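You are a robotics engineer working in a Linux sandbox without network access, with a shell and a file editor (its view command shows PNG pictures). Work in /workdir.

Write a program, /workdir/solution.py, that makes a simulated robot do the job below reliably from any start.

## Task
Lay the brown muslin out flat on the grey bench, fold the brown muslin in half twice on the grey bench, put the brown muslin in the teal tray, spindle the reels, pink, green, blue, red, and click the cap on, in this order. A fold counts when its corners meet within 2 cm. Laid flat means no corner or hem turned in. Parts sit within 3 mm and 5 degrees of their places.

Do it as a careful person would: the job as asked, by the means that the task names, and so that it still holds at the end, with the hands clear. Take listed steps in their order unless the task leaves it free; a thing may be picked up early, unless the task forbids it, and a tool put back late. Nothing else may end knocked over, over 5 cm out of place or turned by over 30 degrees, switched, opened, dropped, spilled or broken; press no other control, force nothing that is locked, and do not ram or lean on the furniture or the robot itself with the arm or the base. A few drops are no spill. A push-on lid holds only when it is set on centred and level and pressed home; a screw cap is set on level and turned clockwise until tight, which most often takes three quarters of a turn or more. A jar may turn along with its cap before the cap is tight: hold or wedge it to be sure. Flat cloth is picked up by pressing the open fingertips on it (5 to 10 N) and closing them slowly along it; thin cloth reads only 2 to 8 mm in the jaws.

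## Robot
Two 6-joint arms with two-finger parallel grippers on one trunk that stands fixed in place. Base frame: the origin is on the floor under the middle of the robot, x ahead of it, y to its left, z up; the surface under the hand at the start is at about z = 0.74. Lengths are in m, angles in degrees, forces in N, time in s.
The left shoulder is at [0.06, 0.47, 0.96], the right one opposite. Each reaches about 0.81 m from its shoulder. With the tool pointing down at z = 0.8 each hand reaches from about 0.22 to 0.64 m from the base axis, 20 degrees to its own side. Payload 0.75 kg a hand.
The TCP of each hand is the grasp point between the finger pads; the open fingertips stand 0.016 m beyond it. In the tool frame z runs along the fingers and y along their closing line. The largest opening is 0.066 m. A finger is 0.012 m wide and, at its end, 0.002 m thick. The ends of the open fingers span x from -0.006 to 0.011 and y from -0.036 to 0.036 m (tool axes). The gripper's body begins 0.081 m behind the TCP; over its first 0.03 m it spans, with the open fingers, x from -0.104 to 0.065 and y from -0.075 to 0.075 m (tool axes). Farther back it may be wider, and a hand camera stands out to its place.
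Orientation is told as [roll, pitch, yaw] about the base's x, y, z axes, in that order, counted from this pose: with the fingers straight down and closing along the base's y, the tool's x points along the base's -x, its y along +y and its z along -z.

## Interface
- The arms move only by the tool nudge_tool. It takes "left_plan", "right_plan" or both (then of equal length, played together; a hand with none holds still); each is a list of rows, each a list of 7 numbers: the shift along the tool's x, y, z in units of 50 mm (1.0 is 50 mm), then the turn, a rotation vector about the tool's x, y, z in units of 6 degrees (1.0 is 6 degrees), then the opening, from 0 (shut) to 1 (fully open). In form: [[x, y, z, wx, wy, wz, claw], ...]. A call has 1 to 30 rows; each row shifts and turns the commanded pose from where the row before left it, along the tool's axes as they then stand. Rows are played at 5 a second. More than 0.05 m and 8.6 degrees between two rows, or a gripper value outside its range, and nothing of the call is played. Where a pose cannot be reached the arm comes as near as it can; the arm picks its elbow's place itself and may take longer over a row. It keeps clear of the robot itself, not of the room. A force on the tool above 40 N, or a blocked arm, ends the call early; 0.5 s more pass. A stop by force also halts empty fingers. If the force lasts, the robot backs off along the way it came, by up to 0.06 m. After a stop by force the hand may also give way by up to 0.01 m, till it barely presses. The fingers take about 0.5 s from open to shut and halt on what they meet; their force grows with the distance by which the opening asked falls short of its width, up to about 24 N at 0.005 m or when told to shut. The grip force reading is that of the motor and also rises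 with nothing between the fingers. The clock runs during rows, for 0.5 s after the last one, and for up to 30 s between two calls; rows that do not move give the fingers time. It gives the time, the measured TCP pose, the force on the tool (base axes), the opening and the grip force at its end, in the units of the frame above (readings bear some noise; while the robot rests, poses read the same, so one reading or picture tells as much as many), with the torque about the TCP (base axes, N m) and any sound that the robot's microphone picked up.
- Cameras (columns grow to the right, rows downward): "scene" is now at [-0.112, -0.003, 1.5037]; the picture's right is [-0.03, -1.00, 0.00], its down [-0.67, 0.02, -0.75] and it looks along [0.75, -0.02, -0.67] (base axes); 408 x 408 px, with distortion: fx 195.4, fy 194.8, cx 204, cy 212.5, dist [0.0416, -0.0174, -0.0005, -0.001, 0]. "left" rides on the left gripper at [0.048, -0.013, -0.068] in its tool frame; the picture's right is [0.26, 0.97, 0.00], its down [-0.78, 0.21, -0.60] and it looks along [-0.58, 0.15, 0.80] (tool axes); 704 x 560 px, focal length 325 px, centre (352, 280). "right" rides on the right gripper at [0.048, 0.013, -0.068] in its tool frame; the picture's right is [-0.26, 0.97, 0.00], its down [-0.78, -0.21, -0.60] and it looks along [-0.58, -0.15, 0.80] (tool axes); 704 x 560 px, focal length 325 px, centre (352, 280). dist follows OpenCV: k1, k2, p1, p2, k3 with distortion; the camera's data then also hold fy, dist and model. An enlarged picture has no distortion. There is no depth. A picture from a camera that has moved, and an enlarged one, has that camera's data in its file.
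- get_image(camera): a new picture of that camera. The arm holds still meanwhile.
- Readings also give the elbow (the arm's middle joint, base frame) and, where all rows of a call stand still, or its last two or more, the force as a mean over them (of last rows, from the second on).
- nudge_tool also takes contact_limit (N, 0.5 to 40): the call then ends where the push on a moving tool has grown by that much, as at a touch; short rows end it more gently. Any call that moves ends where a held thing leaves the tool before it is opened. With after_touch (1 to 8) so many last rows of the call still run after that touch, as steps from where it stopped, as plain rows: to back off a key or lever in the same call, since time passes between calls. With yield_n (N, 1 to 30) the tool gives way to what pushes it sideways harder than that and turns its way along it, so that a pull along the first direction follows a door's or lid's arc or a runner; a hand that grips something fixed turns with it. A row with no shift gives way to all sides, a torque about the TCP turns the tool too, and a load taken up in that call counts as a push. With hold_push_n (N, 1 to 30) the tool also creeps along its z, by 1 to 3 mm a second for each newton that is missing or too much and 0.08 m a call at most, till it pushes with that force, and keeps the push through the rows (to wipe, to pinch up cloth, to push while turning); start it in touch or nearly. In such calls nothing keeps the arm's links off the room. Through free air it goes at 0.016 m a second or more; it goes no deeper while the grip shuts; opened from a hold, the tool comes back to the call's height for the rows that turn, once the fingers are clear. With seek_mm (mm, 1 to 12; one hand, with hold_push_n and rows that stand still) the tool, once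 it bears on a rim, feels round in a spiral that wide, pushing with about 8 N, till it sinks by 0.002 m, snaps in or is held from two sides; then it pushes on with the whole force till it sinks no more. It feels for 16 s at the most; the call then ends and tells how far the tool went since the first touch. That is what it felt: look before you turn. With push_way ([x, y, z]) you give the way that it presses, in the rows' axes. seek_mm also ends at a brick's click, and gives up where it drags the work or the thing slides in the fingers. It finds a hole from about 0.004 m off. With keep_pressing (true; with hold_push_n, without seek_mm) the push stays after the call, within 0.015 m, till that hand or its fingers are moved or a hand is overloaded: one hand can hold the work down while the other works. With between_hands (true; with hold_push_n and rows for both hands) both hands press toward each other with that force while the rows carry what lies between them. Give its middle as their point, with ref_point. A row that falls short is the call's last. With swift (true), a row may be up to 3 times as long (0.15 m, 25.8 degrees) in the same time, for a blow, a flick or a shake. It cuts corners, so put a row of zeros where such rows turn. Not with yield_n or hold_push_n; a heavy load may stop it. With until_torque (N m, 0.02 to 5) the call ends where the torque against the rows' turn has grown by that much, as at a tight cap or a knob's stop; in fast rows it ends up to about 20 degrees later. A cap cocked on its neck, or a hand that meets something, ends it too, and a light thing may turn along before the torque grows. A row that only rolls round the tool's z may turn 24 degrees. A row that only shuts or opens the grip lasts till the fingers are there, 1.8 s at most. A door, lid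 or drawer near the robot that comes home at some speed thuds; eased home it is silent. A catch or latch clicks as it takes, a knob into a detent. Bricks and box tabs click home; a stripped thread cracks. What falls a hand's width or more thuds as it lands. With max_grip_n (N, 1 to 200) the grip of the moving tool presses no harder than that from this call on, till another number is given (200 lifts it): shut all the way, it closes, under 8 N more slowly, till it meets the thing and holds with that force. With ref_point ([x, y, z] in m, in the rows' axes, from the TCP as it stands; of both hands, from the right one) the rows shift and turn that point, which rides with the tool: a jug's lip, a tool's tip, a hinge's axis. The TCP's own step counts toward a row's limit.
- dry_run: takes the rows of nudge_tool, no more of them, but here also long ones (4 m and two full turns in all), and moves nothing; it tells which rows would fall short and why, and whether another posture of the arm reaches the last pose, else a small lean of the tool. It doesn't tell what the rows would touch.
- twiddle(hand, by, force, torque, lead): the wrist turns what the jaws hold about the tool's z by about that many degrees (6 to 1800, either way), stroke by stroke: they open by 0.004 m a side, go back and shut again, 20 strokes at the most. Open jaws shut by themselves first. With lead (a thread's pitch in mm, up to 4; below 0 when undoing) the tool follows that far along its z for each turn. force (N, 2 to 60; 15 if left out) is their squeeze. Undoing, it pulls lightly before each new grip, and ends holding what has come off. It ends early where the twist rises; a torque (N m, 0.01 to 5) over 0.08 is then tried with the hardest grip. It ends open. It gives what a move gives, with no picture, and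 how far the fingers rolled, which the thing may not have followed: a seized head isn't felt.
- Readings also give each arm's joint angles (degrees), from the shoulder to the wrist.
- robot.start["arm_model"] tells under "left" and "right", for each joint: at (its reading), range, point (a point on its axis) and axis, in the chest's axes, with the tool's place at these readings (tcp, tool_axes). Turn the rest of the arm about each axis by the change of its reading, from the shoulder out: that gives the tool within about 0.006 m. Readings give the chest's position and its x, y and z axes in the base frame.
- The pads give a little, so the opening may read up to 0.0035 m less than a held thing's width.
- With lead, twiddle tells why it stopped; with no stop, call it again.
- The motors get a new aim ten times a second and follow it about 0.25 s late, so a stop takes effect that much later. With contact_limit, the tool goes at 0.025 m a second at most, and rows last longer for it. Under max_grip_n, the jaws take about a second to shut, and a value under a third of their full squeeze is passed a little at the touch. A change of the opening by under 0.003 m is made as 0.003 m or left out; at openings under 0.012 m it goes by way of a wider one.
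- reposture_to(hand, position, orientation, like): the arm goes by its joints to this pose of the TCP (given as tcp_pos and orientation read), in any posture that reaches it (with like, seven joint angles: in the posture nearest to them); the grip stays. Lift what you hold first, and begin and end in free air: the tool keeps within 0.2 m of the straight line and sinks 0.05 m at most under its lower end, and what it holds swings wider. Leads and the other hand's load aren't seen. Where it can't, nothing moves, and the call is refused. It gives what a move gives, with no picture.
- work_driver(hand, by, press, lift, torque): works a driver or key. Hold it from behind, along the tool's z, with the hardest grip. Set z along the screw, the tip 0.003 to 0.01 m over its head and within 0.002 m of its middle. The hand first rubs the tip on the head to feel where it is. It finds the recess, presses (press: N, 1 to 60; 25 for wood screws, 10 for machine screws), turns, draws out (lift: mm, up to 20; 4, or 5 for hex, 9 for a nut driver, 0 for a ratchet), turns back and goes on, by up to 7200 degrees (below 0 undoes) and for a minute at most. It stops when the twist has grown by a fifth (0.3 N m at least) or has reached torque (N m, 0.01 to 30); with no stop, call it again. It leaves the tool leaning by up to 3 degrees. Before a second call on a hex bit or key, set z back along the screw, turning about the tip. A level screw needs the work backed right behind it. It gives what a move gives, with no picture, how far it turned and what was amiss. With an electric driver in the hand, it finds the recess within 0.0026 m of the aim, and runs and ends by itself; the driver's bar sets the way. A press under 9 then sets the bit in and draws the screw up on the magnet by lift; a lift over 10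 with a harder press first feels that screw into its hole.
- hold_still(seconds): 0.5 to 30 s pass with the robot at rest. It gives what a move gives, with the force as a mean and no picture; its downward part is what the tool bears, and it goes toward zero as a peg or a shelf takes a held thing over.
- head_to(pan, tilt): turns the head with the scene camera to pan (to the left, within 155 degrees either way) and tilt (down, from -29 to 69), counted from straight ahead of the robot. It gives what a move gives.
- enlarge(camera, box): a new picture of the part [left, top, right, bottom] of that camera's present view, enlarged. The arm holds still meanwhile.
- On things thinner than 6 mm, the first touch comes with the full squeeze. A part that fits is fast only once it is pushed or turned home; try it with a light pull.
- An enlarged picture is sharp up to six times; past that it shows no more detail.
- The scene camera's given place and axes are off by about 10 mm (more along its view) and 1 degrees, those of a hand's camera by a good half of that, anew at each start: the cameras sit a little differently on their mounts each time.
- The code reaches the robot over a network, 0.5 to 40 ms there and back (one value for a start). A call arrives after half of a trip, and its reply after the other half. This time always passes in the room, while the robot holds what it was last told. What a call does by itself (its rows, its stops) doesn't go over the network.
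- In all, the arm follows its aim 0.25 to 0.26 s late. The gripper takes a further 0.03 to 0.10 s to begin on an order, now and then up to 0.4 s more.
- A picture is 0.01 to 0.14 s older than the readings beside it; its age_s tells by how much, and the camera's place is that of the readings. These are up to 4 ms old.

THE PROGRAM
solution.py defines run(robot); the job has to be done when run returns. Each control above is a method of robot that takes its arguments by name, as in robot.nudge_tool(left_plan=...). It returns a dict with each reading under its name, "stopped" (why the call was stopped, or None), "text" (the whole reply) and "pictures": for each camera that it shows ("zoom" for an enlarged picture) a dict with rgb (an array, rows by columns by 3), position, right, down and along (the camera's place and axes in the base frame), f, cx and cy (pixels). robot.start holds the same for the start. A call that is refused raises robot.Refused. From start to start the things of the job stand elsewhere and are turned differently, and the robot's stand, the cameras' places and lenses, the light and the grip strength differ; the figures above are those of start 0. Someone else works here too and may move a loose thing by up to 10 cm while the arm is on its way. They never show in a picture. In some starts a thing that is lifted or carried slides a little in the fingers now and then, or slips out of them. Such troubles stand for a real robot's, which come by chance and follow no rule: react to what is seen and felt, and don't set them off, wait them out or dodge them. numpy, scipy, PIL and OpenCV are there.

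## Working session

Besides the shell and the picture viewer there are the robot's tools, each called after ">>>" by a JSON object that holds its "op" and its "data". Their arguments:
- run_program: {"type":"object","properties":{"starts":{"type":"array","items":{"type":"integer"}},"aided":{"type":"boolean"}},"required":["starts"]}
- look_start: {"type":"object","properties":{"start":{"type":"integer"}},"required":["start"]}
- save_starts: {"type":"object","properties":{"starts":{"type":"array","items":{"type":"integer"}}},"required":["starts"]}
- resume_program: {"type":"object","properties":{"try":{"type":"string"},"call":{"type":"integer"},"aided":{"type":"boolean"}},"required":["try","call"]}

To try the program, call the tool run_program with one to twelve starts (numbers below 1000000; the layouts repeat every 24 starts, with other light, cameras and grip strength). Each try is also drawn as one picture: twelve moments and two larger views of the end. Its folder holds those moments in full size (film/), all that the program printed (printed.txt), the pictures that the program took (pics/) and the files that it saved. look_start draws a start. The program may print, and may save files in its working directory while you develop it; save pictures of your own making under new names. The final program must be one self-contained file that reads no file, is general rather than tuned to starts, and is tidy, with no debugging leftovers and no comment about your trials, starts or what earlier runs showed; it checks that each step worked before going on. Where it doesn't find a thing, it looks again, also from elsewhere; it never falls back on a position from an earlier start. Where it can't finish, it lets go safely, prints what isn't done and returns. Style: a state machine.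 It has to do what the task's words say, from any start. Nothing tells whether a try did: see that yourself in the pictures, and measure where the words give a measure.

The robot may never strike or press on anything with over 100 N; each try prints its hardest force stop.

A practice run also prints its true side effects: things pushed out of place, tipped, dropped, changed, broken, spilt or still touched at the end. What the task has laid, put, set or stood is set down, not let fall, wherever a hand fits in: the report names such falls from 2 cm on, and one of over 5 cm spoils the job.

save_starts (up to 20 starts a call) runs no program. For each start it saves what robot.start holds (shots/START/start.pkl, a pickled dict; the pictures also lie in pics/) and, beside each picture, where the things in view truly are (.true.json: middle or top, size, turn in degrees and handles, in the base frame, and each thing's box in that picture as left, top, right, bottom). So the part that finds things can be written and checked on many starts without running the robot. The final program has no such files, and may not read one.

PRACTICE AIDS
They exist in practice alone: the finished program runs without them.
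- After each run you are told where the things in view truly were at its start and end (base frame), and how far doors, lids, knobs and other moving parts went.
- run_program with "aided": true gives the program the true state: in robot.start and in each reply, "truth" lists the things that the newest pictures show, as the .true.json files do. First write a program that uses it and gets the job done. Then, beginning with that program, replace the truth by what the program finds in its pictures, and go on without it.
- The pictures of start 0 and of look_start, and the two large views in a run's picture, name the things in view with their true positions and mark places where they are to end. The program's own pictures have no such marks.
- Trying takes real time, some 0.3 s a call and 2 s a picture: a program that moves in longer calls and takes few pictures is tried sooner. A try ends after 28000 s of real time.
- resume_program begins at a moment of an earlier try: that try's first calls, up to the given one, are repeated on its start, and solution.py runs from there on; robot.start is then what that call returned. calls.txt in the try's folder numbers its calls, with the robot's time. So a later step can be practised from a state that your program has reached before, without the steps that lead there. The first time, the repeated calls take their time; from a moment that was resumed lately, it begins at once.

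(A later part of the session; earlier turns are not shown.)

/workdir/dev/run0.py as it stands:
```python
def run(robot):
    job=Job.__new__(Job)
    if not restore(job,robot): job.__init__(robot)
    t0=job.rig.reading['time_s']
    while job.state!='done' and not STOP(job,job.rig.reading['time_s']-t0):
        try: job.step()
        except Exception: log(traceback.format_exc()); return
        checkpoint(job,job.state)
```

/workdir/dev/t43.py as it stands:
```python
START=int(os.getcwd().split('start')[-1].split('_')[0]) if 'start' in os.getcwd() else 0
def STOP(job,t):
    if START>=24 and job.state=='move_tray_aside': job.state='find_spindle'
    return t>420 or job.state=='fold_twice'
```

View /workdir/view/a.png

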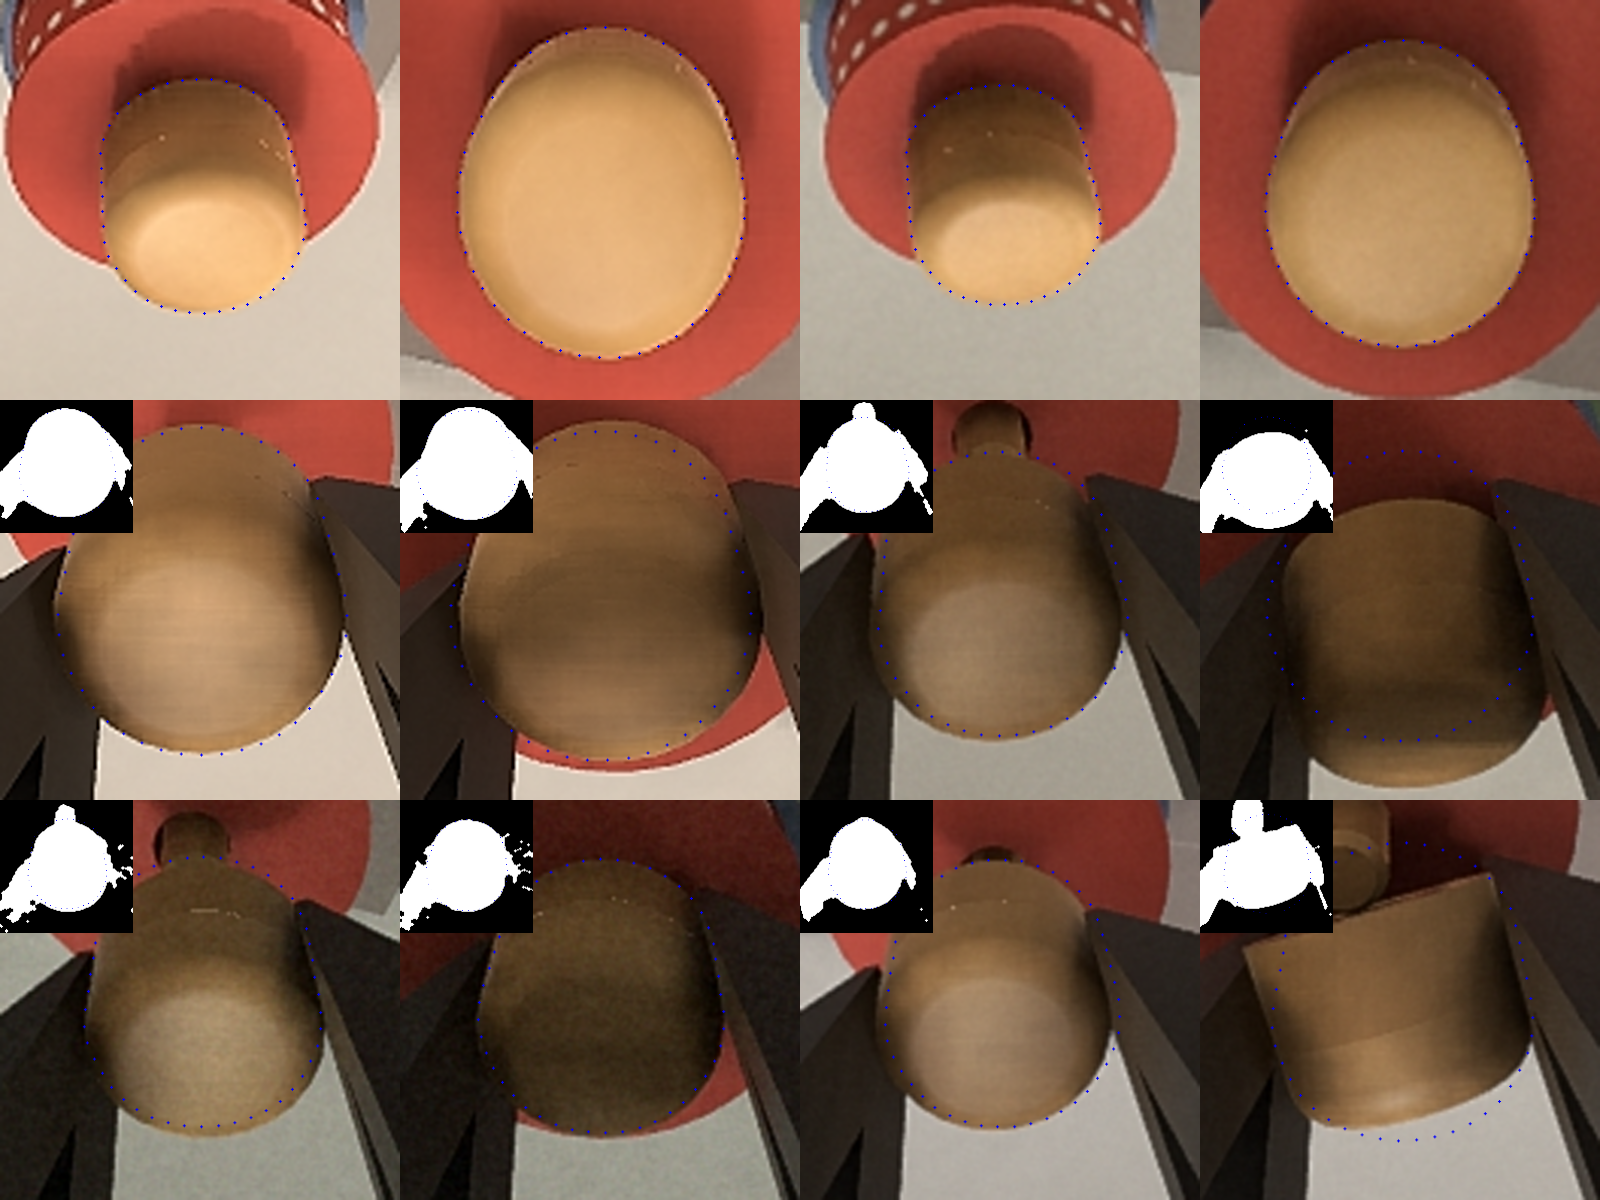

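```bash
cd /workdir; wc -l src/*.py dev/debug.py dev/run0.py dev/t43.py; cat src/a_geometry.py src/b_rig.py
```

```text
   315 src/a_geometry.py
   143 src/b_rig.py
   335 src/c_vision.py
   250 src/d_calibration.py
    73 src/e_handling.py
   123 src/f_parts.py
   500 src/g_muslin.py
   344 src/h_spindle.py
   184 src/y_job.py
     6 src/z_run.py
    73 dev/debug.py
     8 dev/run0.py
     4 dev/t43.py
  2358 total
"""Lay the muslin flat, fold it twice, put it in the tray, spindle the four reels and click the cap on."""
import contextlib
import copy
import itertools
from collections import namedtuple

import cv2
import numpy as np
from scipy.optimize import least_squares
from scipy.spatial.transform import Rotation

cv2.setNumThreads(1)

# ---------------------------------------------------------------- the robot and the things of the job

HANDS = ("left", "right")
OTHER = {"left": "right", "right": "left"}
SIDE = {"left": 1.0, "right": -1.0}
UP = np.array([0.0, 0.0, 1.0])
FINGERS_DOWN = np.diag([-1.0, 1.0, -1.0])
FULL_OPENING = 0.066
ELBOW_ROOM = 0.045                              # how far sideways an elbow may swing behind its shoulder
FINGERTIP = np.array([0.0034, 0.0, 0.015])      # middle of the fingers' end, tool frame
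FINGERTIP_HALF_WIDTH = 0.005
# Outline edges of the finger on the tool's +y side with the jaws shut: back, tip and inner edge.
FINGER_EDGES = np.array([[[0.00812, 0.00124, 0.0164], [0.01425, 0.01506, -0.0146]],
                         [[0.00800, -0.00005, 0.0153], [-0.00160, -0.00032, 0.0147]],
                         [[-0.00104, -0.00026, 0.0164], [-0.01607, 0.00395, -0.0246]]])

BENCH_Z = 0.74
BOARD_SIZE = np.array([0.30, 0.19])
BOARD_Z = BENCH_Z + 0.009
TRAY_SIZE, TRAY_HEIGHT, TRAY_FLOOR = 0.25, 0.03, 0.005
TRAY_WITHIN_REACH = 0.34                        # x of the tray's middle, when both hands are to reach into it
REEL_RADIUS = {"pink": 0.028, "green": 0.026, "blue": 0.024, "red": 0.022}   # in spindling order
REEL_HEIGHT, REEL_BORE = 0.022, 0.0047
CAP_RADIUS, CAP_HEIGHT, CAP_BORE = 0.011, 0.017, 0.004
SPINDLE_HEIGHT, ROD_RADIUS = 0.112, 0.0035
SPINDLE_FOOT_HEIGHT, SPINDLE_FOOT_RADIUS = 0.012, 0.042
CLOTH_SIDE = 0.352


class Trouble(Exception):
    """A step did not work; the state machine decides how to go on."""


# ---------------------------------------------------------------- geometry

def norm(v):
    return float(np.linalg.norm(v))


def unit(v):
    v = np.asarray(v, float)
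    return v / np.maximum(np.linalg.norm(v, axis=-1, keepdims=True), 1e-12)


def perp(v):
    """A plane vector turned a quarter turn anticlockwise."""
    v = np.asarray(v, float)
    return np.stack([-v[..., 1], v[..., 0]], -1)


def heading(v):
    return float(np.degrees(np.arctan2(v[1], v[0])))


def toward(degrees):
    return np.array([np.cos(np.radians(degrees)), np.sin(np.radians(degrees))])


def wrap(degrees, period=360.0):
    return (degrees + period / 2) % period - period / 2


def at_height(xy, z):
    xy = np.asarray(xy, float)[..., :2]
    return np.concatenate([xy, np.broadcast_to(z, xy.shape[:-1])[..., None]], -1)


def turn(rotvec):
    return Rotation.from_rotvec(rotvec).as_matrix()


def rotvec_of(matrix):
    return Rotation.from_matrix(matrix).as_rotvec()


def angle_between(a, b):
    return float(np.degrees(np.arccos(np.clip(unit(a) @ unit(b), -1, 1))))


def turn_onto(a, b):
    """The shortest rotation that takes direction a to direction b."""
    return turn(unit(np.cross(a, b)) * np.radians(angle_between(a, b)))


def pointing(yaw, lean=0.0, lean_to=None):
    """Fingers down and turned by yaw, then leaned so that they point toward the heading lean_to."""
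    axis = at_height(-perp(toward(yaw if lean_to is None else lean_to)), 0.0)
    return turn(axis * np.radians(lean)) @ turn(UP * np.radians(yaw)) @ FINGERS_DOWN


def rectangle(centre, size, yaw):
    """The four corners, anticlockwise."""
    u = toward(yaw)
    half = np.array([[1, 1], [-1, 1], [-1, -1], [1, -1]]) * np.asarray(size) / 2
    return np.asarray(centre)[:2] + half @ np.array([u, perp(u)])


class View:
    """A pinhole picture with the camera's place in the base frame."""

    def __init__(self, picture):
        self.rgb = picture["rgb"]
        self.place = np.array(picture["position"], float)
        u, _, vt = np.linalg.svd(np.array([picture["right"], picture["down"], picture["along"]], float).T)
        self.axes = u @ vt
        self.focal = np.array([picture["f"], picture.get("fy", picture["f"])], float)
        self.centre = np.array([picture["cx"], picture["cy"]], float) - 0.5
        self.size = np.array(self.rgb.shape[1::-1])
        self.grey = None        # the colour of the bench to this camera

    def moved(self, place, axes):
        view = copy.copy(self)
        view.place, view.axes = place, axes
        return view

    def depth(self, points):
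        return (np.asarray(points) - self.place) @ self.axes[:, 2]

    def project(self, points):
        local = (np.asarray(points, float) - self.place) @ self.axes
        return local[..., :2] / np.maximum(local[..., 2:], 1e-3) * self.focal + self.centre

    def sees(self, points, margin=2):
        uv = self.project(points)
        return (self.depth(points) > 0.02) & np.all((uv >= margin) & (uv <= self.size - 1 - margin), -1)

    def ray(self, uv):
        return unit(at_height((np.asarray(uv, float) - self.centre) / self.focal, 1.0) @ self.axes.T)

    def on_plane(self, uv, point, normal):
        ray = self.ray(uv)
        return self.place + ray * ((np.asarray(point) - self.place) @ normal / (ray @ normal))[..., None]

    def on_level(self, uv, z):
        return self.on_plane(uv, UP * z, UP)


def triangulate(views, pixels):
    """The point nearest to the rays through the pixels, and its largest distance from them."""
    across = [np.eye(3) - np.outer(v.ray(uv), v.ray(uv)) for v, uv in zip(views, pixels)]
    point = np.linalg.solve(sum(across), sum(a @ v.place for a, v in zip(across, views)))
    return point, max(norm(a @ (point - v.place)) for a, v in zip(across, views))


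class Arm:
    """Reach of one arm, and the difference between its read and its true pose.

    errors holds six joint offsets, the shift and tilt of the arm's base, and the shift and turn
    of the hand camera on its mount."""

    ERROR_SPREAD = np.r_[np.radians([1.2, 0.5, 0.5, 4.0, 2.0, 2.5]), [0.005] * 3, np.radians([0.3] * 2),
                         [0.007] * 3, np.radians([0.6] * 3)]
    JOINT_STIFFNESS = np.array([43.0, 200.0, 170.0, 10.0, 37.0, 10.0])      # N m per radian

    def __init__(self, hand, start):
        model = start["arm_model"][hand]
        points = np.array(model["point"]) + start["chest position"]
        self.shoulder = points[1]
        self.upper, self.fore = norm(points[3] - points[1]), norm(points[5] - points[3])
        self.hand = norm(np.array(model["tcp"]) + start["chest position"] - points[5])
        upper_lean = angle_between(points[3] - points[1], UP) * np.sign(
            (points[3] - points[1])[:2] @ (points[5] - points[1])[:2])
        self.upper_limit = upper_lean + model["range"][1][1] - model["at"][1]
        place, axes = read_pose(start, hand)
        camera = View(start["pictures"][hand])
        self.mount = axes.T @ (camera.place - place), axes.T @ camera.axes
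        self.errors = np.zeros(len(self.ERROR_SPREAD))

    def joints(self, place, axes):
        """Points and axes of the six joints for a pose, and how far it stays inside the arm's limits (degrees)."""
        wrist = place - self.hand * axes[:, 2]
        span = wrist - self.shoulder
        out = at_height(unit(span[:2]), 0.0)
        length = np.clip(norm(span), 0.05, self.upper + self.fore - 1e-6)
        bend = np.arccos(np.clip((self.upper ** 2 + length ** 2 - self.fore ** 2) / (2 * self.upper * length), -1, 1))
        lean = np.arctan2(norm(span[:2]), span[2]) - bend
        elbow = self.shoulder + self.upper * (np.sin(lean) * out + np.cos(lean) * UP)
        fore, pitch = unit(wrist - elbow), np.cross(UP, out)
        wrist_axis = unit(np.cross(fore, axes[:, 2]))
        wrist_bend = angle_between(fore, axes[:, 2])
        spare = min(np.degrees(bend) - 9, self.upper_limit - np.degrees(lean) - 2, wrist_bend - 10, 122 - wrist_bend,
                    100 - angle_between(pitch, wrist_axis), 168 - angle_between(wrist_axis, axes[:, 1]),
                    np.degrees(lean) + 20, 200 * (ELBOW_ROOM - abs(elbow[1] - self.shoulder[1]) * (lean < 0)))
        return (np.array([self.shoulder, self.shoulder, elbow, wrist, wrist, wrist]),
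                np.array([UP, pitch, pitch, fore, wrist_axis, axes[:, 2]]), spare)

    def error_motion(self, points, axes, errors):
        """Rotation and shift from read to true, for one or many postures."""
        rotation, shift = turn([errors[9], errors[10], 0.0]), errors[6:9]
        shift = shift + self.shoulder - rotation @ self.shoulder
        for k in range(6):
            joint, point = turn(axes[..., k, :] * errors[k]), points[..., k, :, None]
            shift = shift + (rotation @ (point - joint @ point))[..., 0]
            rotation = rotation @ joint
        return rotation, shift

    def true_pose(self, place, axes):
        rotation, shift = self.error_motion(*self.joints(place, axes)[:2], self.errors)
        return rotation @ place + shift, rotation @ axes

    def pose_to_read(self, place, axes):
        read = place, axes
        for _ in range(3):
            rotation, shift = self.error_motion(*self.joints(*read)[:2], self.errors)
            read = rotation.T @ (place - shift), rotation.T @ axes
        return read

    def camera_mount(self, errors=None):
        errors = self.errors if errors is None else errors
        return self.mount[0] + errors[11:14], self.mount[1] @ turn(errors[14:17])

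    def spare(self, place, axes):
        return self.joints(*self.pose_to_read(place, axes))[2]

    def pressing_pose(self, place, axes, force):
        """Where to send the soft arm so that it stays at this pose and bears on what it touches with that force."""
        points, ways, _ = self.joints(place, axes)
        return self.turned((place, axes), np.cross(ways, place + axes @ FINGERTIP - points) @ force / self.JOINT_STIFFNESS)

    def dead_band(self, place):
        """How far friction lets each joint trail its command; at the shoulder it grows with the load."""
        return np.radians([0.12, 0.25 + 1.1 * norm((place - self.shoulder)[:2]), 0.41, 0.23, 0.25, 0.13])

    def turned(self, pose, turns):
        """The pose after small turns of the joints."""
        points, ways, _ = self.joints(*pose)
        return pose[0] + turns @ np.cross(ways, pose[0] - points), turn(turns @ ways) @ pose[1]

    def turns_between(self, pose, other):
        """The turns of the joints that lead from one pose to another nearby."""
        points, ways, _ = self.joints(*pose)
        return np.linalg.lstsq(np.c_[np.cross(ways, pose[0] - points), ways].T,
                               np.r_[other[0] - pose[0], rotvec_of(other[1] @ pose[1].T)], rcond=1e-3)[0]

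    def heading_to(self, place):
        return heading(np.asarray(place)[:2] - self.shoulder[:2])

    def reaches(self, tip, axes):
        place = tip - axes @ FINGERTIP
        return self.joints(place, axes)[2] > -8 and self.spare(place, axes) > 0

    def leaned_to_reach(self, tip, axes, most=90):
        """These axes, leaned from or toward the shoulder just far enough for the fingertips to reach tip, or None."""
        pivot = at_height(-perp(toward(self.heading_to(tip))), 0.0)
        sense = 1 if norm((tip - self.shoulder)[:2]) > 0.3 else -1
        for lean in sense * np.arange(0, most + 1, 3):
            leaned = turn(pivot * np.radians(lean)) @ axes
            if self.reaches(tip, leaned):
                return leaned
        return None

    def level_grip(self, tip, yaw, least=0.0):
        """The most upright axes of that yaw that put both fingertips level at tip, or None."""
        if abs(wrap(yaw - self.heading_to(tip))) <= 125:
            for lean in np.arange(least, 40, 3):
                if all(self.reaches(tip + UP * rise, pointing(yaw, lean)) for rise in (-0.015, 0.02)):
                    return pointing(yaw, lean)
        return None


def tip_pose(tip, axes):
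    return np.asarray(tip, float) - axes @ FINGERTIP, axes


def lean_of(axes):
    return angle_between(axes[:, 2], -UP)


def yaw_of(axes):
    return heading(-perp(axes[:2, 1]))


def hand_points(hand, opening):
    """Points on the fingers, and on the body and camera of a hand, in its tool frame."""
    back = np.arange(0.0, 0.09, 0.008)
    fingers = [np.c_[x + slope * back, side * (opening / 2 + 0.002 + thick * back), 0.015 - back]
               for x, slope in ((-0.002, -0.37), (0.003, 0.0), (0.008, 0.2)) for side in (1, -1) for thick in (0.0, 0.45)]
    body = np.stack(np.meshgrid(np.linspace(-0.104, 0.065, 12), np.linspace(-0.075, 0.075, 11), [-0.081, -0.11, -0.14]), -1)
    lens = np.array([[0.26 * SIDE[hand], 0.97, 0.0], [-0.78, 0.21 * SIDE[hand], -0.6], [-0.58, 0.15 * SIDE[hand], 0.8]])
    cube = np.stack(np.meshgrid([-0.022, 0, 0.022], [-0.022, 0, 0.022], [0.0, -0.03]), -1).reshape(-1, 3) @ lens
    return np.concatenate(fingers), np.r_[body.reshape(-1, 3), cube + [0.048, -0.013 * SIDE[hand], -0.068]]


def clearance(hand, pose, opening, posts):
    """The least distance from a hand to the posts (x, y, radius, top), and from its body to the bench."""
    fingers, body = (pose[0] + points @ pose[1].T for points in hand_points(hand, opening))
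    points, least = np.r_[fingers, body], body[:, 2].min() - BENCH_Z
    for x, y, radius, top in posts:
        aside, above = np.hypot(points[:, 0] - x, points[:, 1] - y) - radius, points[:, 2] - top
        least = min(least, np.min(np.hypot(np.maximum(aside, 0), np.maximum(above, 0)) + np.minimum(np.maximum(aside, above), 0)))
    return least


def hands_apart(poses):
    """The least distance between the bodies of both hands at these poses."""
    left, right = (poses[h][0] + hand_points(h, 0.0)[1] * [1.0, 1.2, 1.0] @ poses[h][1].T for h in HANDS)
    return np.linalg.norm(left[:, None] - right, axis=-1).min()


def read_pose(reading, hand):
    axes = Rotation.from_euler("xyz", reading[hand + "_orientation"], degrees=True).as_matrix() @ FINGERS_DOWN
    return np.array(reading[hand + "_tcp_pos"], float), axes


# ---------------------------------------------------------------- moving and looking

class Rig:
    """The robot, spoken to in true base-frame poses."""

    def __init__(self, robot):
        self.robot = robot
        self.reading = dict(robot.start)
        self.arms = {h: Arm(h, robot.start) for h in HANDS}
        self.aim = {h: read_pose(self.reading, h) for h in HANDS}
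        self.lead = {h: np.zeros(6) for h in HANDS}
        self.jaws = {h: self.opening(h) for h in HANDS}
        self.scene_error = np.zeros(6)
        self.scene = None
        self.grey = {}

    def call(self, control, **arguments):
        try:
            reply = getattr(self.robot, control)(**arguments)
        except self.robot.Refused as refusal:
            self.aim = {h: read_pose(self.reading, h) for h in HANDS}
            raise Trouble(f"{control} was refused: {refusal}") from refusal
        self.reading.update(reply)
        return reply

    def pose(self, hand):
        return self.arms[hand].true_pose(*read_pose(self.reading, hand))

    def tip(self, hand):
        place, axes = self.pose(hand)
        return place + axes @ FINGERTIP

    def opening(self, hand):
        return self.reading[hand + "_opening"]

    def force(self, hand):
        return np.array(self.reading[hand + "_contact_force"], float)

    def aimed_pose(self, hand):
        return self.arms[hand].true_pose(*self.aim[hand])

    def rows_along(self, hand, path):
        """Rows for a path, with every joint's command leading by its dead band in the way that it turns."""
        arm, rows = self.arms[hand], []
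        sent = arm.turned(self.aim[hand], self.lead[hand])
        for place, axes, opening in path:
            last, aim = self.aim[hand], arm.pose_to_read(place, axes)
            room = 1 - max(norm(aim[0] - last[0]) / 0.05, norm(rotvec_of(last[1].T @ aim[1])) / 0.15)
            band = arm.dead_band(place)
            swing = np.clip(8 * arm.turns_between(last, aim), -2.5 * room * band, 2.5 * room * band)
            self.aim[hand], self.jaws[hand] = aim, opening
            self.lead[hand] = np.clip(self.lead[hand] + swing, -band, band)
            (place, axes), sent = sent, arm.turned(aim, self.lead[hand])
            rows.append([float(x) for x in (*(axes.T @ (sent[0] - place) / 0.05), *(np.degrees(rotvec_of(axes.T @ sent[1])) / 6),
                                            np.clip(opening / FULL_OPENING, 0, 1))])
        return rows

    def anchor(self, hand):
        """Count the next rows from where the hand has got to, so that what it fell short by is made up for."""
        arm, here = self.arms[hand], read_pose(self.reading, hand)
        band = arm.dead_band(here[0])
        self.lead[hand] = np.clip(self.lead[hand] + arm.turns_between(here, self.aim[hand]), -band, band)
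        self.aim[hand] = here

    def play(self, paths, pressing=False, **options):
        """Play equally long lists of (place, axes, opening); tells why the motion was stopped, if it was."""
        plans = {hand + "_plan": self.rows_along(hand, path) for hand, path in paths.items()}
        stopped = None
        for first in range(0, len(next(iter(plans.values()))), 30):
            stopped = self.call("nudge_tool", **{key: plan[first:first + 30] for key, plan in plans.items()}, **options)["stopped"]
            if stopped:
                break
        if stopped or not pressing:
            for hand in paths:
                self.anchor(hand)
        return stopped

    def follow(self, routes, step=0.035, opening=None, **options):
        """Move each hand through its list of (place, axes) waypoints, the hands in step with each other."""
        routes = {h: [self.aimed_pose(h)] + list(route) for h, route in routes.items()}
        legs = [max(max(norm(r[i + 1][0] - r[i][0]) / step, norm(rotvec_of(r[i][1].T @ r[i + 1][1])) / 0.1, 0.05)
                    for r in routes.values()) for i in range(len(next(iter(routes.values()))) - 1)]
        count = int(np.ceil(sum(legs)))
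        pace = np.r_[0.5, np.ones(count - 1), 0.5] if count > 1 else np.ones(1)
        progress = np.interp(np.cumsum(pace) / pace.sum() * sum(legs), np.r_[0, np.cumsum(legs)], range(len(legs) + 1))
        paths = {}
        for hand, route in routes.items():
            width = (opening or {}).get(hand, self.jaws[hand])
            paths[hand] = []
            for t in progress:
                i = min(int(t), len(legs) - 1)
                (p0, a0), (p1, a1) = route[i], route[i + 1]
                place, axes = p0 + (t - i) * (p1 - p0), a0 @ turn((t - i) * rotvec_of(a0.T @ a1))
                paths[hand].append((place, axes, width))
        return self.play(paths, **options)

    def move(self, goals, within=None, **options):
        """Move each hand straight to its (place, axes)."""
        return self.follow({h: [goal] for h, goal in goals.items()}, **options) or self.correct(goals, within)

    def correct(self, goals, within):
        """Make up for what is left of a motion, until the fingertips are within that distance of their goals."""
        for _ in range(4 if within else 0):
            off = {h: [(p, a)] for h, (p, a) in goals.items() if norm(self.tip(h) - p - a @ FINGERTIP) > within}
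            stopped = self.follow(off) if off else None
            if stopped or not off:
                return stopped
        return None

    def set_jaws(self, openings, rows=1, **options):
        """Open or shut the jaws in so many rows, while the hands stand still."""
        plans = {hand + "_plan": [[0.0] * 6 + [float(np.clip(w / FULL_OPENING, 0, 1))]
                                  for w in np.linspace(self.jaws[hand], width, rows + 1)[1:]]
                 for hand, width in openings.items()}
        self.jaws.update(openings)
        return self.call("nudge_tool", **plans, **options)["stopped"]

    def placed(self, camera, picture):
        """The picture as a View from where its camera truly is."""
        view = View(picture)
        view.grey = self.grey.get(camera)
        if camera == "scene":
            return view.moved(view.place + self.scene_error[:3], turn(self.scene_error[3:]) @ view.axes)
        place, axes = self.pose(camera)
        offset, mount = self.arms[camera].camera_mount()
        return view.moved(place + axes @ offset, axes @ mount)

    def look(self, hand):
        return self.placed(hand, self.call("get_image", camera=hand)["pictures"][hand])

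    def enlarge(self, camera, whole, points, margin=0.0):
        """An enlarged picture of the part of the whole view that holds the points."""
        uv = whole.project(points).reshape(-1, 2)
        pad = margin * whole.focal[0] / float(np.min(whole.depth(points)))
        half = np.clip(np.max((np.ptp(uv, axis=0) / 2 + pad) / whole.size), 1 / 12, 0.5) * whole.size
        middle = np.clip((uv.min(0) + uv.max(0)) / 2, half, whole.size - half)
        box = [float(x) for x in np.r_[middle - half, middle + half]]
        return self.placed(camera, self.call("enlarge", camera=camera, box=box)["pictures"]["zoom"])

    def scene_view(self, points, margin=0.0):
        return self.enlarge("scene", self.scene, points, margin)
```

```bash
cd /workdir; cat src/c_vision.py
```

```text
# ---------------------------------------------------------------- seeing

# Hue range (degrees), saturation range and least brightness, relative to the grey of the bench.
COLOURS = {"pink": (-28, -1, 0.17, 0.45, 0.55), "red": (-4, 14, 0.46, 0.85, 0.3), "green": (72, 125, 0.15, 0.6, 0.3),
           "blue": (204, 232, 0.19, 0.6, 0.3), "teal": (165, 203, 0.13, 0.75, 0.15), "brown": (19, 42, 0.27, 0.85, 0.1),
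           "board": (-60, 24, 0.035, 0.17, 0.5)}


def sample(image, uv):
    """Bilinear values of the image at the pixels."""
    uv = np.asarray(uv, np.float32)
    flat = uv.reshape(len(uv), -1, 2)
    values = cv2.remap(image, flat[..., 0], flat[..., 1], cv2.INTER_LINEAR, borderMode=cv2.BORDER_REPLICATE)
    return values.reshape(uv.shape[:-1] + image.shape[2:])


def bench_grey(view):
    """The colour that the grey bench has in this picture."""
    grid = np.stack(np.meshgrid(np.arange(0.3, 0.9, 0.01), np.arange(-0.6, 0.5, 0.01)), -1).reshape(-1, 2)
    points = at_height(grid, BENCH_Z)
    colours = sample(view.rgb, view.project(points[view.sees(points)])[:, None])[:, 0].astype(float)
    low, high = np.percentile(colours.min(1), [55, 90])
    return np.median(colours[(colours.min(1) >= low) & (colours.min(1) <= high)], 0)


def hsv_of(rgb, grey):
    return cv2.cvtColor(cv2.GaussianBlur(rgb.astype(np.float32), (0, 0), 0.7) / np.float32(grey), cv2.COLOR_RGB2HSV)


def colour_mask(hsv, name):
    low, high, pale, rich, dark = COLOURS[name]
    return (((hsv[..., 0] - low) % 360 <= high - low) & (hsv[..., 1] >= pale) & (hsv[..., 1] <= rich)
            & (hsv[..., 2] >= dark)).astype(np.uint8)


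def disc(radius):
    return cv2.getStructuringElement(cv2.MORPH_ELLIPSE, (2 * radius + 1,) * 2)


def opened(mask, radius):
    return cv2.morphologyEx(mask, cv2.MORPH_OPEN, disc(radius))


def closed(mask, radius):
    return cv2.morphologyEx(mask, cv2.MORPH_CLOSE, disc(radius))


def blobs(mask, least=1):
    """The connected parts of a mask as (mask, area, centre), largest first."""
    count, labels, stats, centres = cv2.connectedComponentsWithStats(mask)
    order = sorted(range(1, count), key=lambda k: -stats[k, cv2.CC_STAT_AREA])[:12]
    return [((labels == k).astype(np.uint8), stats[k, cv2.CC_STAT_AREA], centres[k])
            for k in order if stats[k, cv2.CC_STAT_AREA] >= least]


def outline(mask):
    return max(cv2.findContours(mask, cv2.RETR_EXTERNAL, cv2.CHAIN_APPROX_NONE)[0], key=len)[:, 0]


def filled(mask, contour):
    return cv2.fillPoly(np.zeros_like(mask), [np.round(contour).astype(np.int32)], 1)


def find_edges(view, points, tangents, reach, hidden=None, image=None, falling=None):
    """Look across the projected model edges for the nearest strong step in colour.

    Where falling is set, only a step down toward the tangent's right (seen from above) counts.
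    Gives the pixels found, the unit normals there, and which of the points found one."""
    image = np.log(view.rgb.astype(np.float32) + 15) if image is None else image[..., None]
    uv = view.project(points)
    along = unit(view.project(points + 0.001 * tangents) - uv)
    normal = perp(along)
    steps = np.arange(-reach - 1, reach + 1.01, 0.5)
    line = uv[:, None] + steps[None, :, None] * normal[:, None]
    profile = sum(sample(image, line + k * along[:, None]) for k in range(-2, 3)) / 5
    profile = (profile[:, :-2] + 2 * profile[:, 1:-1] + profile[:, 2:]) / 4
    change = profile[:, 2:] - profile[:, :-2]
    strength = np.linalg.norm(change, axis=-1)
    steps = steps[2:-2]
    peaks = np.zeros_like(strength, bool)
    peaks[:, 1:-1] = (strength[:, 1:-1] >= strength[:, :-2]) & (strength[:, 1:-1] > strength[:, 2:])
    if falling is not None:
        peaks &= (change.sum(-1) < 0) | ~falling[:, None]
    best = np.clip(np.argmax(peaks * np.sqrt(strength) * np.exp(-0.7 * (steps / reach) ** 2), 1), 1, len(steps) - 2)
    before, peak, after = (strength[np.arange(len(uv)), best + k] for k in (-1, 0, 1))
    shift = steps[best] + 0.5 * np.clip((before - after) / np.minimum(2 * (before - 2 * peak + after), -1e-9), -1, 1)
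    pixels = uv + shift[:, None] * normal
    found = view.sees(points, 4) & (peak > 0.035) & peaks.any(1)
    if hidden is not None:
        found &= sample(hidden, pixels[:, None] + [[-3], [0], [3]] * normal[:, None]).max(1) == 0
    return pixels, normal, found


def faces(view, points, tangents):
    """Whether the camera stands on the outer side of these edges, which run anticlockwise."""
    return np.sum((points - view.place)[:, :2] * perp(tangents[:, :2]), 1) > 0


def tealness(view):
    levels = np.log(view.rgb.astype(np.float32) + 15)
    return 2 * (levels[..., 1] + levels[..., 2]) - 4 * levels[..., 0]


def polygon_edges(corners, z, count, inset=0.012):
    """Points along the sides of a level polygon, and the sides' directions there."""
    points, tangents = [], []
    for a, b in zip(corners, np.roll(corners, -1, 0)):
        way = unit(b - a)
        points.append(np.linspace(a + inset * way, b - inset * way, count))
        tangents.append(np.tile(way, (count, 1)))
    return at_height(np.concatenate(points), z), at_height(np.concatenate(tangents), 0.0)


def circle_edges(centre, normal, radius, count):
    angles = np.linspace(0, 2 * np.pi, count, endpoint=False)
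    spokes = at_height(np.stack([np.cos(angles), np.sin(angles)], -1), 0.0) @ turn_onto(UP, normal).T
    return centre + radius * spokes, np.cross(normal, spokes)


class Chart:
    """A level grid laid over a part of the bench: columns run along x, rows along y."""

    def __init__(self, low, high, cell):
        self.low, self.cell = np.asarray(low, float), cell
        self.shape = tuple(np.ceil((np.asarray(high) - self.low) / cell).astype(int)[::-1] + 1)

    def to_bench(self, cells):
        return self.low + np.asarray(cells, float) * self.cell

    def to_cells(self, xy):
        return (np.asarray(xy, float)[..., :2] - self.low) / self.cell

    def points(self, z):
        return at_height(self.to_bench(np.stack(np.meshgrid(*map(np.arange, self.shape[::-1])), -1)), z)

    def draw(self, view, image, z):
        """The image of that view as seen from straight above, true at the height z."""
        points = self.points(z)
        top = sample(image, view.project(points))
        top[~view.sees(points, 0)] = 0
        return top


def best_rectangle(chart, score, size, yaws, allowed=True):
    """Middle and yaw of the rectangle of that size that gathers the most score inside and the least around it."""
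    best, half = (-np.inf, None), int(np.ceil((norm(size) / 2 + 0.03) / chart.cell))
    for yaw in yaws:
        inside, around = (cv2.fillPoly(np.zeros((2 * half + 1,) * 2, np.float32), [np.round(
            rectangle((half, half), (size + grow) / chart.cell, yaw)).astype(np.int32)], 1) for grow in (0, 0.03))
        fit = np.where(allowed, cv2.filter2D(np.float32(score), -1, 2 * inside - around, borderType=0), -np.inf)
        if fit.max() > best[0]:
            best = fit.max(), np.r_[chart.to_bench(np.unravel_index(fit.argmax(), fit.shape)[::-1]), yaw]
    return best[1]


def guess_tray(view):
    """Middle and yaw of the tray, roughly."""
    chart = Chart((0.15, -0.2), (0.9, 0.8), 0.004)
    hsv = chart.draw(view, hsv_of(view.rgb, bench_grey(view)), BENCH_Z + TRAY_HEIGHT)
    teal = colour_mask(hsv, "teal")
    if teal.sum() * chart.cell ** 2 < 0.15 * TRAY_SIZE ** 2:
        raise Trouble("the tray is not in sight")
    grey = (hsv[..., 2] > 0.6) & (hsv[..., 1] < 0.1)
    return best_rectangle(chart, teal - 1.0 * grey, np.full(2, TRAY_SIZE), np.arange(-45, 45, 2.0))


def tray_edges(tray):
    return polygon_edges(rectangle(tray[:2], np.full(2, TRAY_SIZE), tray[2]), BENCH_Z + TRAY_HEIGHT, 10, 0.025)


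def find_tray(view):
    """Middle and yaw of the tray, by the rims of the walls whose inside shows."""
    tray, image = guess_tray(view), tealness(view)
    for reach in (8, 4, 2):
        points, tangents = tray_edges(tray)
        inner = ~faces(view, points, tangents)
        uv, across, found = find_edges(view, points, tangents, reach, None, image, inner)
        spread, start = np.array([0.01, 0.01, 3.0]), tray
        tray = least_squares(lambda x: np.r_[np.sum((view.project(tray_edges(x)[0]) - uv) * across, 1)[found & inner],
                                             (x - start) / spread], start, x_scale=spread, loss="soft_l1").x
    return np.r_[tray[:2], wrap(tray[2], 90)]


def find_reel_hole(view, hsv, name, near=None, within=None):
    """The pixel of the hole in the top of the reel of that colour, or None."""
    for mask, area, centre in blobs(closed(opened(colour_mask(hsv, name), 1), 1), 30):
        spot = view.on_level(centre, BOARD_Z + REEL_HEIGHT) if near is None else near
        if view.ray(centre)[2] > -0.1 and near is None:
            continue
        radius = REEL_RADIUS[name] * view.focal[0] / view.depth(spot)
        if not 0.3 < area / (np.pi * radius ** 2) < 2.6 or (near is None and not on_bench(spot)):
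            continue
        if near is not None and norm(view.project(near) - centre) > within * radius / REEL_RADIUS[name]:
            continue
        body = cv2.erode(filled(mask, outline(mask)), disc(1))
        face = np.percentile(hsv[..., 2][mask > 0], 70)
        for hole, size, middle in blobs(body & (hsv[..., 2] < 0.55 * face), 3):
            ring = (cv2.dilate(hole, disc(max(3, int(radius / 5)))) > 0) & (cv2.dilate(hole, disc(2)) == 0)
            if 0.005 < size / (np.pi * radius ** 2) < 0.1 and np.mean(hsv[..., 2][ring] > 0.75 * face) > 0.9:
                rows, columns = np.nonzero(cv2.dilate(hole, disc(2)))
                weight = np.clip(0.85 - hsv[rows, columns, 2] / face, 0, 0.35)
                return np.array([columns @ weight, rows @ weight]) / weight.sum()
    return None


def guess_reels(view):
    """Where the reels lie, roughly, by their colours."""
    hsv, places = hsv_of(view.rgb, bench_grey(view)), {}
    for name, radius in REEL_RADIUS.items():
        for _, area, centre in blobs(closed(opened(colour_mask(hsv, name), 1), 1), 12):
            spot = view.on_level(centre, BOARD_Z + REEL_HEIGHT / 2)
            if on_bench(spot) and 0.3 < area / (np.pi * (radius * view.focal[0] / view.depth(spot)) ** 2) < 2.6:
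                places.setdefault(name, spot)
    return places


def on_bench(point):
    """Whether a point lies on the part of the bench where the things of the job can be."""
    return 0.18 < point[0] < 0.85 and -0.65 < point[1] < 0.65


def guess_spindle(view, board):
    """Where the spindle stands, roughly: its foot is the dark disc on the board."""
    chart = Chart(board[:2] - 0.22, board[:2] + 0.22, 0.002)
    hsv = chart.draw(view, hsv_of(view.rgb, bench_grey(view)), BOARD_Z + 0.008)
    on_board = filled(np.zeros(chart.shape, np.uint8), chart.to_cells(rectangle(board[:2], BOARD_SIZE, board[2])))
    dark = ((hsv[..., 2] < 0.5) & (hsv[..., 1] < 0.25)).astype(np.float32) * on_board
    foot = disc(round(SPINDLE_FOOT_RADIUS / chart.cell)).astype(np.float32)
    fit = cv2.filter2D(dark, -1, foot / foot.sum(), borderType=0)
    if fit.max() < 0.3:
        raise Trouble("the spindle is not in sight")
    return chart.to_bench(np.unravel_index(fit.argmax(), fit.shape)[::-1])


def fit_line(points):
    """A point on the line through the points, and its direction from the first toward the last."""
    way = np.linalg.svd(points - points.mean(0), full_matrices=False)[2][0]
    return points.mean(0), way * np.sign(way @ (points[-1] - points[0]))


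def meeting_point(first, second):
    (a, u), (b, v) = first, second
    return a + u * ((b - a) @ perp(v)) / (u @ perp(v) + 1e-9)


Tip = namedtuple("Tip", "index point inward angle crooked blunt corner")


class Sheet:
    """The outline of the muslin on the bench, as one picture shows it."""

    STEP = 0.002

    def __init__(self, view, chart, near, least, floor=0.0):
        self.view, self.chart = view, chart
        hsv = chart.draw(view, hsv_of(view.rgb, view.grey), BENCH_Z + floor + 0.002)
        parts = blobs(closed(opened(colour_mask(hsv, "brown"), 1), 2), least / chart.cell ** 2)
        parts = [part for part in parts if np.median(hsv[..., 1][part[0] > 0]) < 0.64]
        if not parts:
            raise Trouble("the muslin is not in sight")
        mask = min(parts, key=lambda part: norm(chart.to_bench(part[2]) - near[:2]) / np.sqrt(part[1]))[0]
        self.mask = filled(mask, outline(mask))
        self.share = self.mask.sum() * (chart.cell / CLOTH_SIDE) ** 2
        self.middle = chart.to_bench(np.argwhere(self.mask).mean(0)[::-1])
        self.depth = cv2.distanceTransform(np.pad(self.mask, 1), cv2.DIST_L2, 5) * chart.cell
        edge = chart.to_bench(outline(self.mask)[::-1])
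        edge = sum(np.roll(edge, k, 0) for k in (-1, 0, 1)) / 3
        run = np.r_[0, np.cumsum(np.linalg.norm(np.diff(edge, axis=0), axis=1))]
        self.edge = np.stack([np.interp(np.arange(0, run[-1], self.STEP), run, edge[:, k]) for k in (0, 1)], -1)

    def inside(self, points):
        """How far inside the outline the points lie; 0 outside."""
        return sample(self.depth, self.chart.to_cells(points).reshape(len(points), -1, 2) + 1).reshape(points.shape[:-1])

    def arc(self, first, last):
        """The outline between two of its points, anticlockwise."""
        return self.edge[np.arange(first, first + (last - first) % len(self.edge) + 1) % len(self.edge)]

    def beside(self, index, run):
        """The point of the outline that far anticlockwise from one of its points."""
        return self.edge[(index + round(run / self.STEP)) % len(self.edge)]

    def tip_at(self, index, span=0.05):
        """The shape of the outline round one of its points; blunt is how far it falls short of a sharp corner."""
        count = round(span / self.STEP)
        sides = self.arc(index + count // 5, index + count), self.arc(index - count, index - count // 5)[::-1]
        lines = [fit_line(side) for side in sides]
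        corner = meeting_point(*lines)
        crooked = max(np.abs((side - point) @ perp(way)).max() for side, (point, way) in zip(sides, lines))
        inward = unit(perp(lines[0][1] - lines[1][1]))
        return Tip(index, self.edge[index], inward, (heading(lines[1][1]) - heading(lines[0][1])) % 360, crooked,
                   np.linalg.norm(self.edge - corner, axis=1).min(), corner)

    def tip_toward(self, degrees):
        return self.tip_at(int(np.argmax(self.edge @ toward(degrees))))

    def tips(self, span=0.04):
        """The places where the outline juts out."""
        count = round(span / self.STEP)
        ahead, behind = (unit(np.roll(self.edge, k, 0) - self.edge) for k in (-count, count))
        angles = np.degrees(np.arctan2(np.sum(perp(ahead) * behind, 1), np.sum(ahead * behind, 1))) % 360
        sharpest = np.min([np.roll(angles, k) for k in range(-count // 2, count // 2 + 1)], 0)
        return [self.tip_at(i, 1.25 * span) for i in np.nonzero((angles < 145) & (angles <= sharpest))[0]]

    def corners(self):
        """The near right, far right, far left and near left corner of a roughly rectangular outline."""
        yaw = wrap(cv2.minAreaRect(np.float32(self.edge))[2], 90)
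        return [self.tip_toward(yaw + way) for way in (-135, -45, 45, 135)]

    def edge_shift(self, point, inward, least, most):
        """How far an edge lies from that point, judged by its parts from least to most to both sides of it."""
        aside, depth = np.abs((self.edge - point) @ perp(inward)), (self.edge - point) @ inward
        near = (aside >= least) & (aside < most) & (np.abs(depth) < 0.025)
        if near.sum() * self.STEP < most - least:
            raise Trouble("the muslin's edge is not where it was seen")
        return np.percentile(depth[near], 70) * inward

    def pinch_spot(self, target, yaw, opening, margin=0.005):
        """The spot nearest to the target where both open fingertips stand on the cloth, or None."""
        spots = target + np.stack(np.meshgrid(*[np.arange(-0.08, 0.08, 0.002)] * 2), -1).reshape(-1, 2)
        pads = [a * FINGERTIP_HALF_WIDTH * toward(yaw) + b * (opening / 2 + 0.001) * perp(toward(yaw))
                for a in (1, -1) for b in (1, 0, -1)]
        spots = spots[np.min([self.inside(spots + pad) for pad in pads], 0) >= margin]
        return spots[np.argmin(np.linalg.norm(spots - target, axis=1))] if len(spots) else None


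def corner_doubt(tip):
    """Near 0 for a tip that looks like a square corner lying flat."""
    return min(abs(tip.angle - 90) / 25, 2.0) + min(tip.crooked / 0.004, 1.5) + min(tip.blunt / 0.008, 1.5)


def is_square(tip):
    return abs(tip.angle - 90) < 17 and tip.crooked < 0.004 and tip.blunt < 0.008
```

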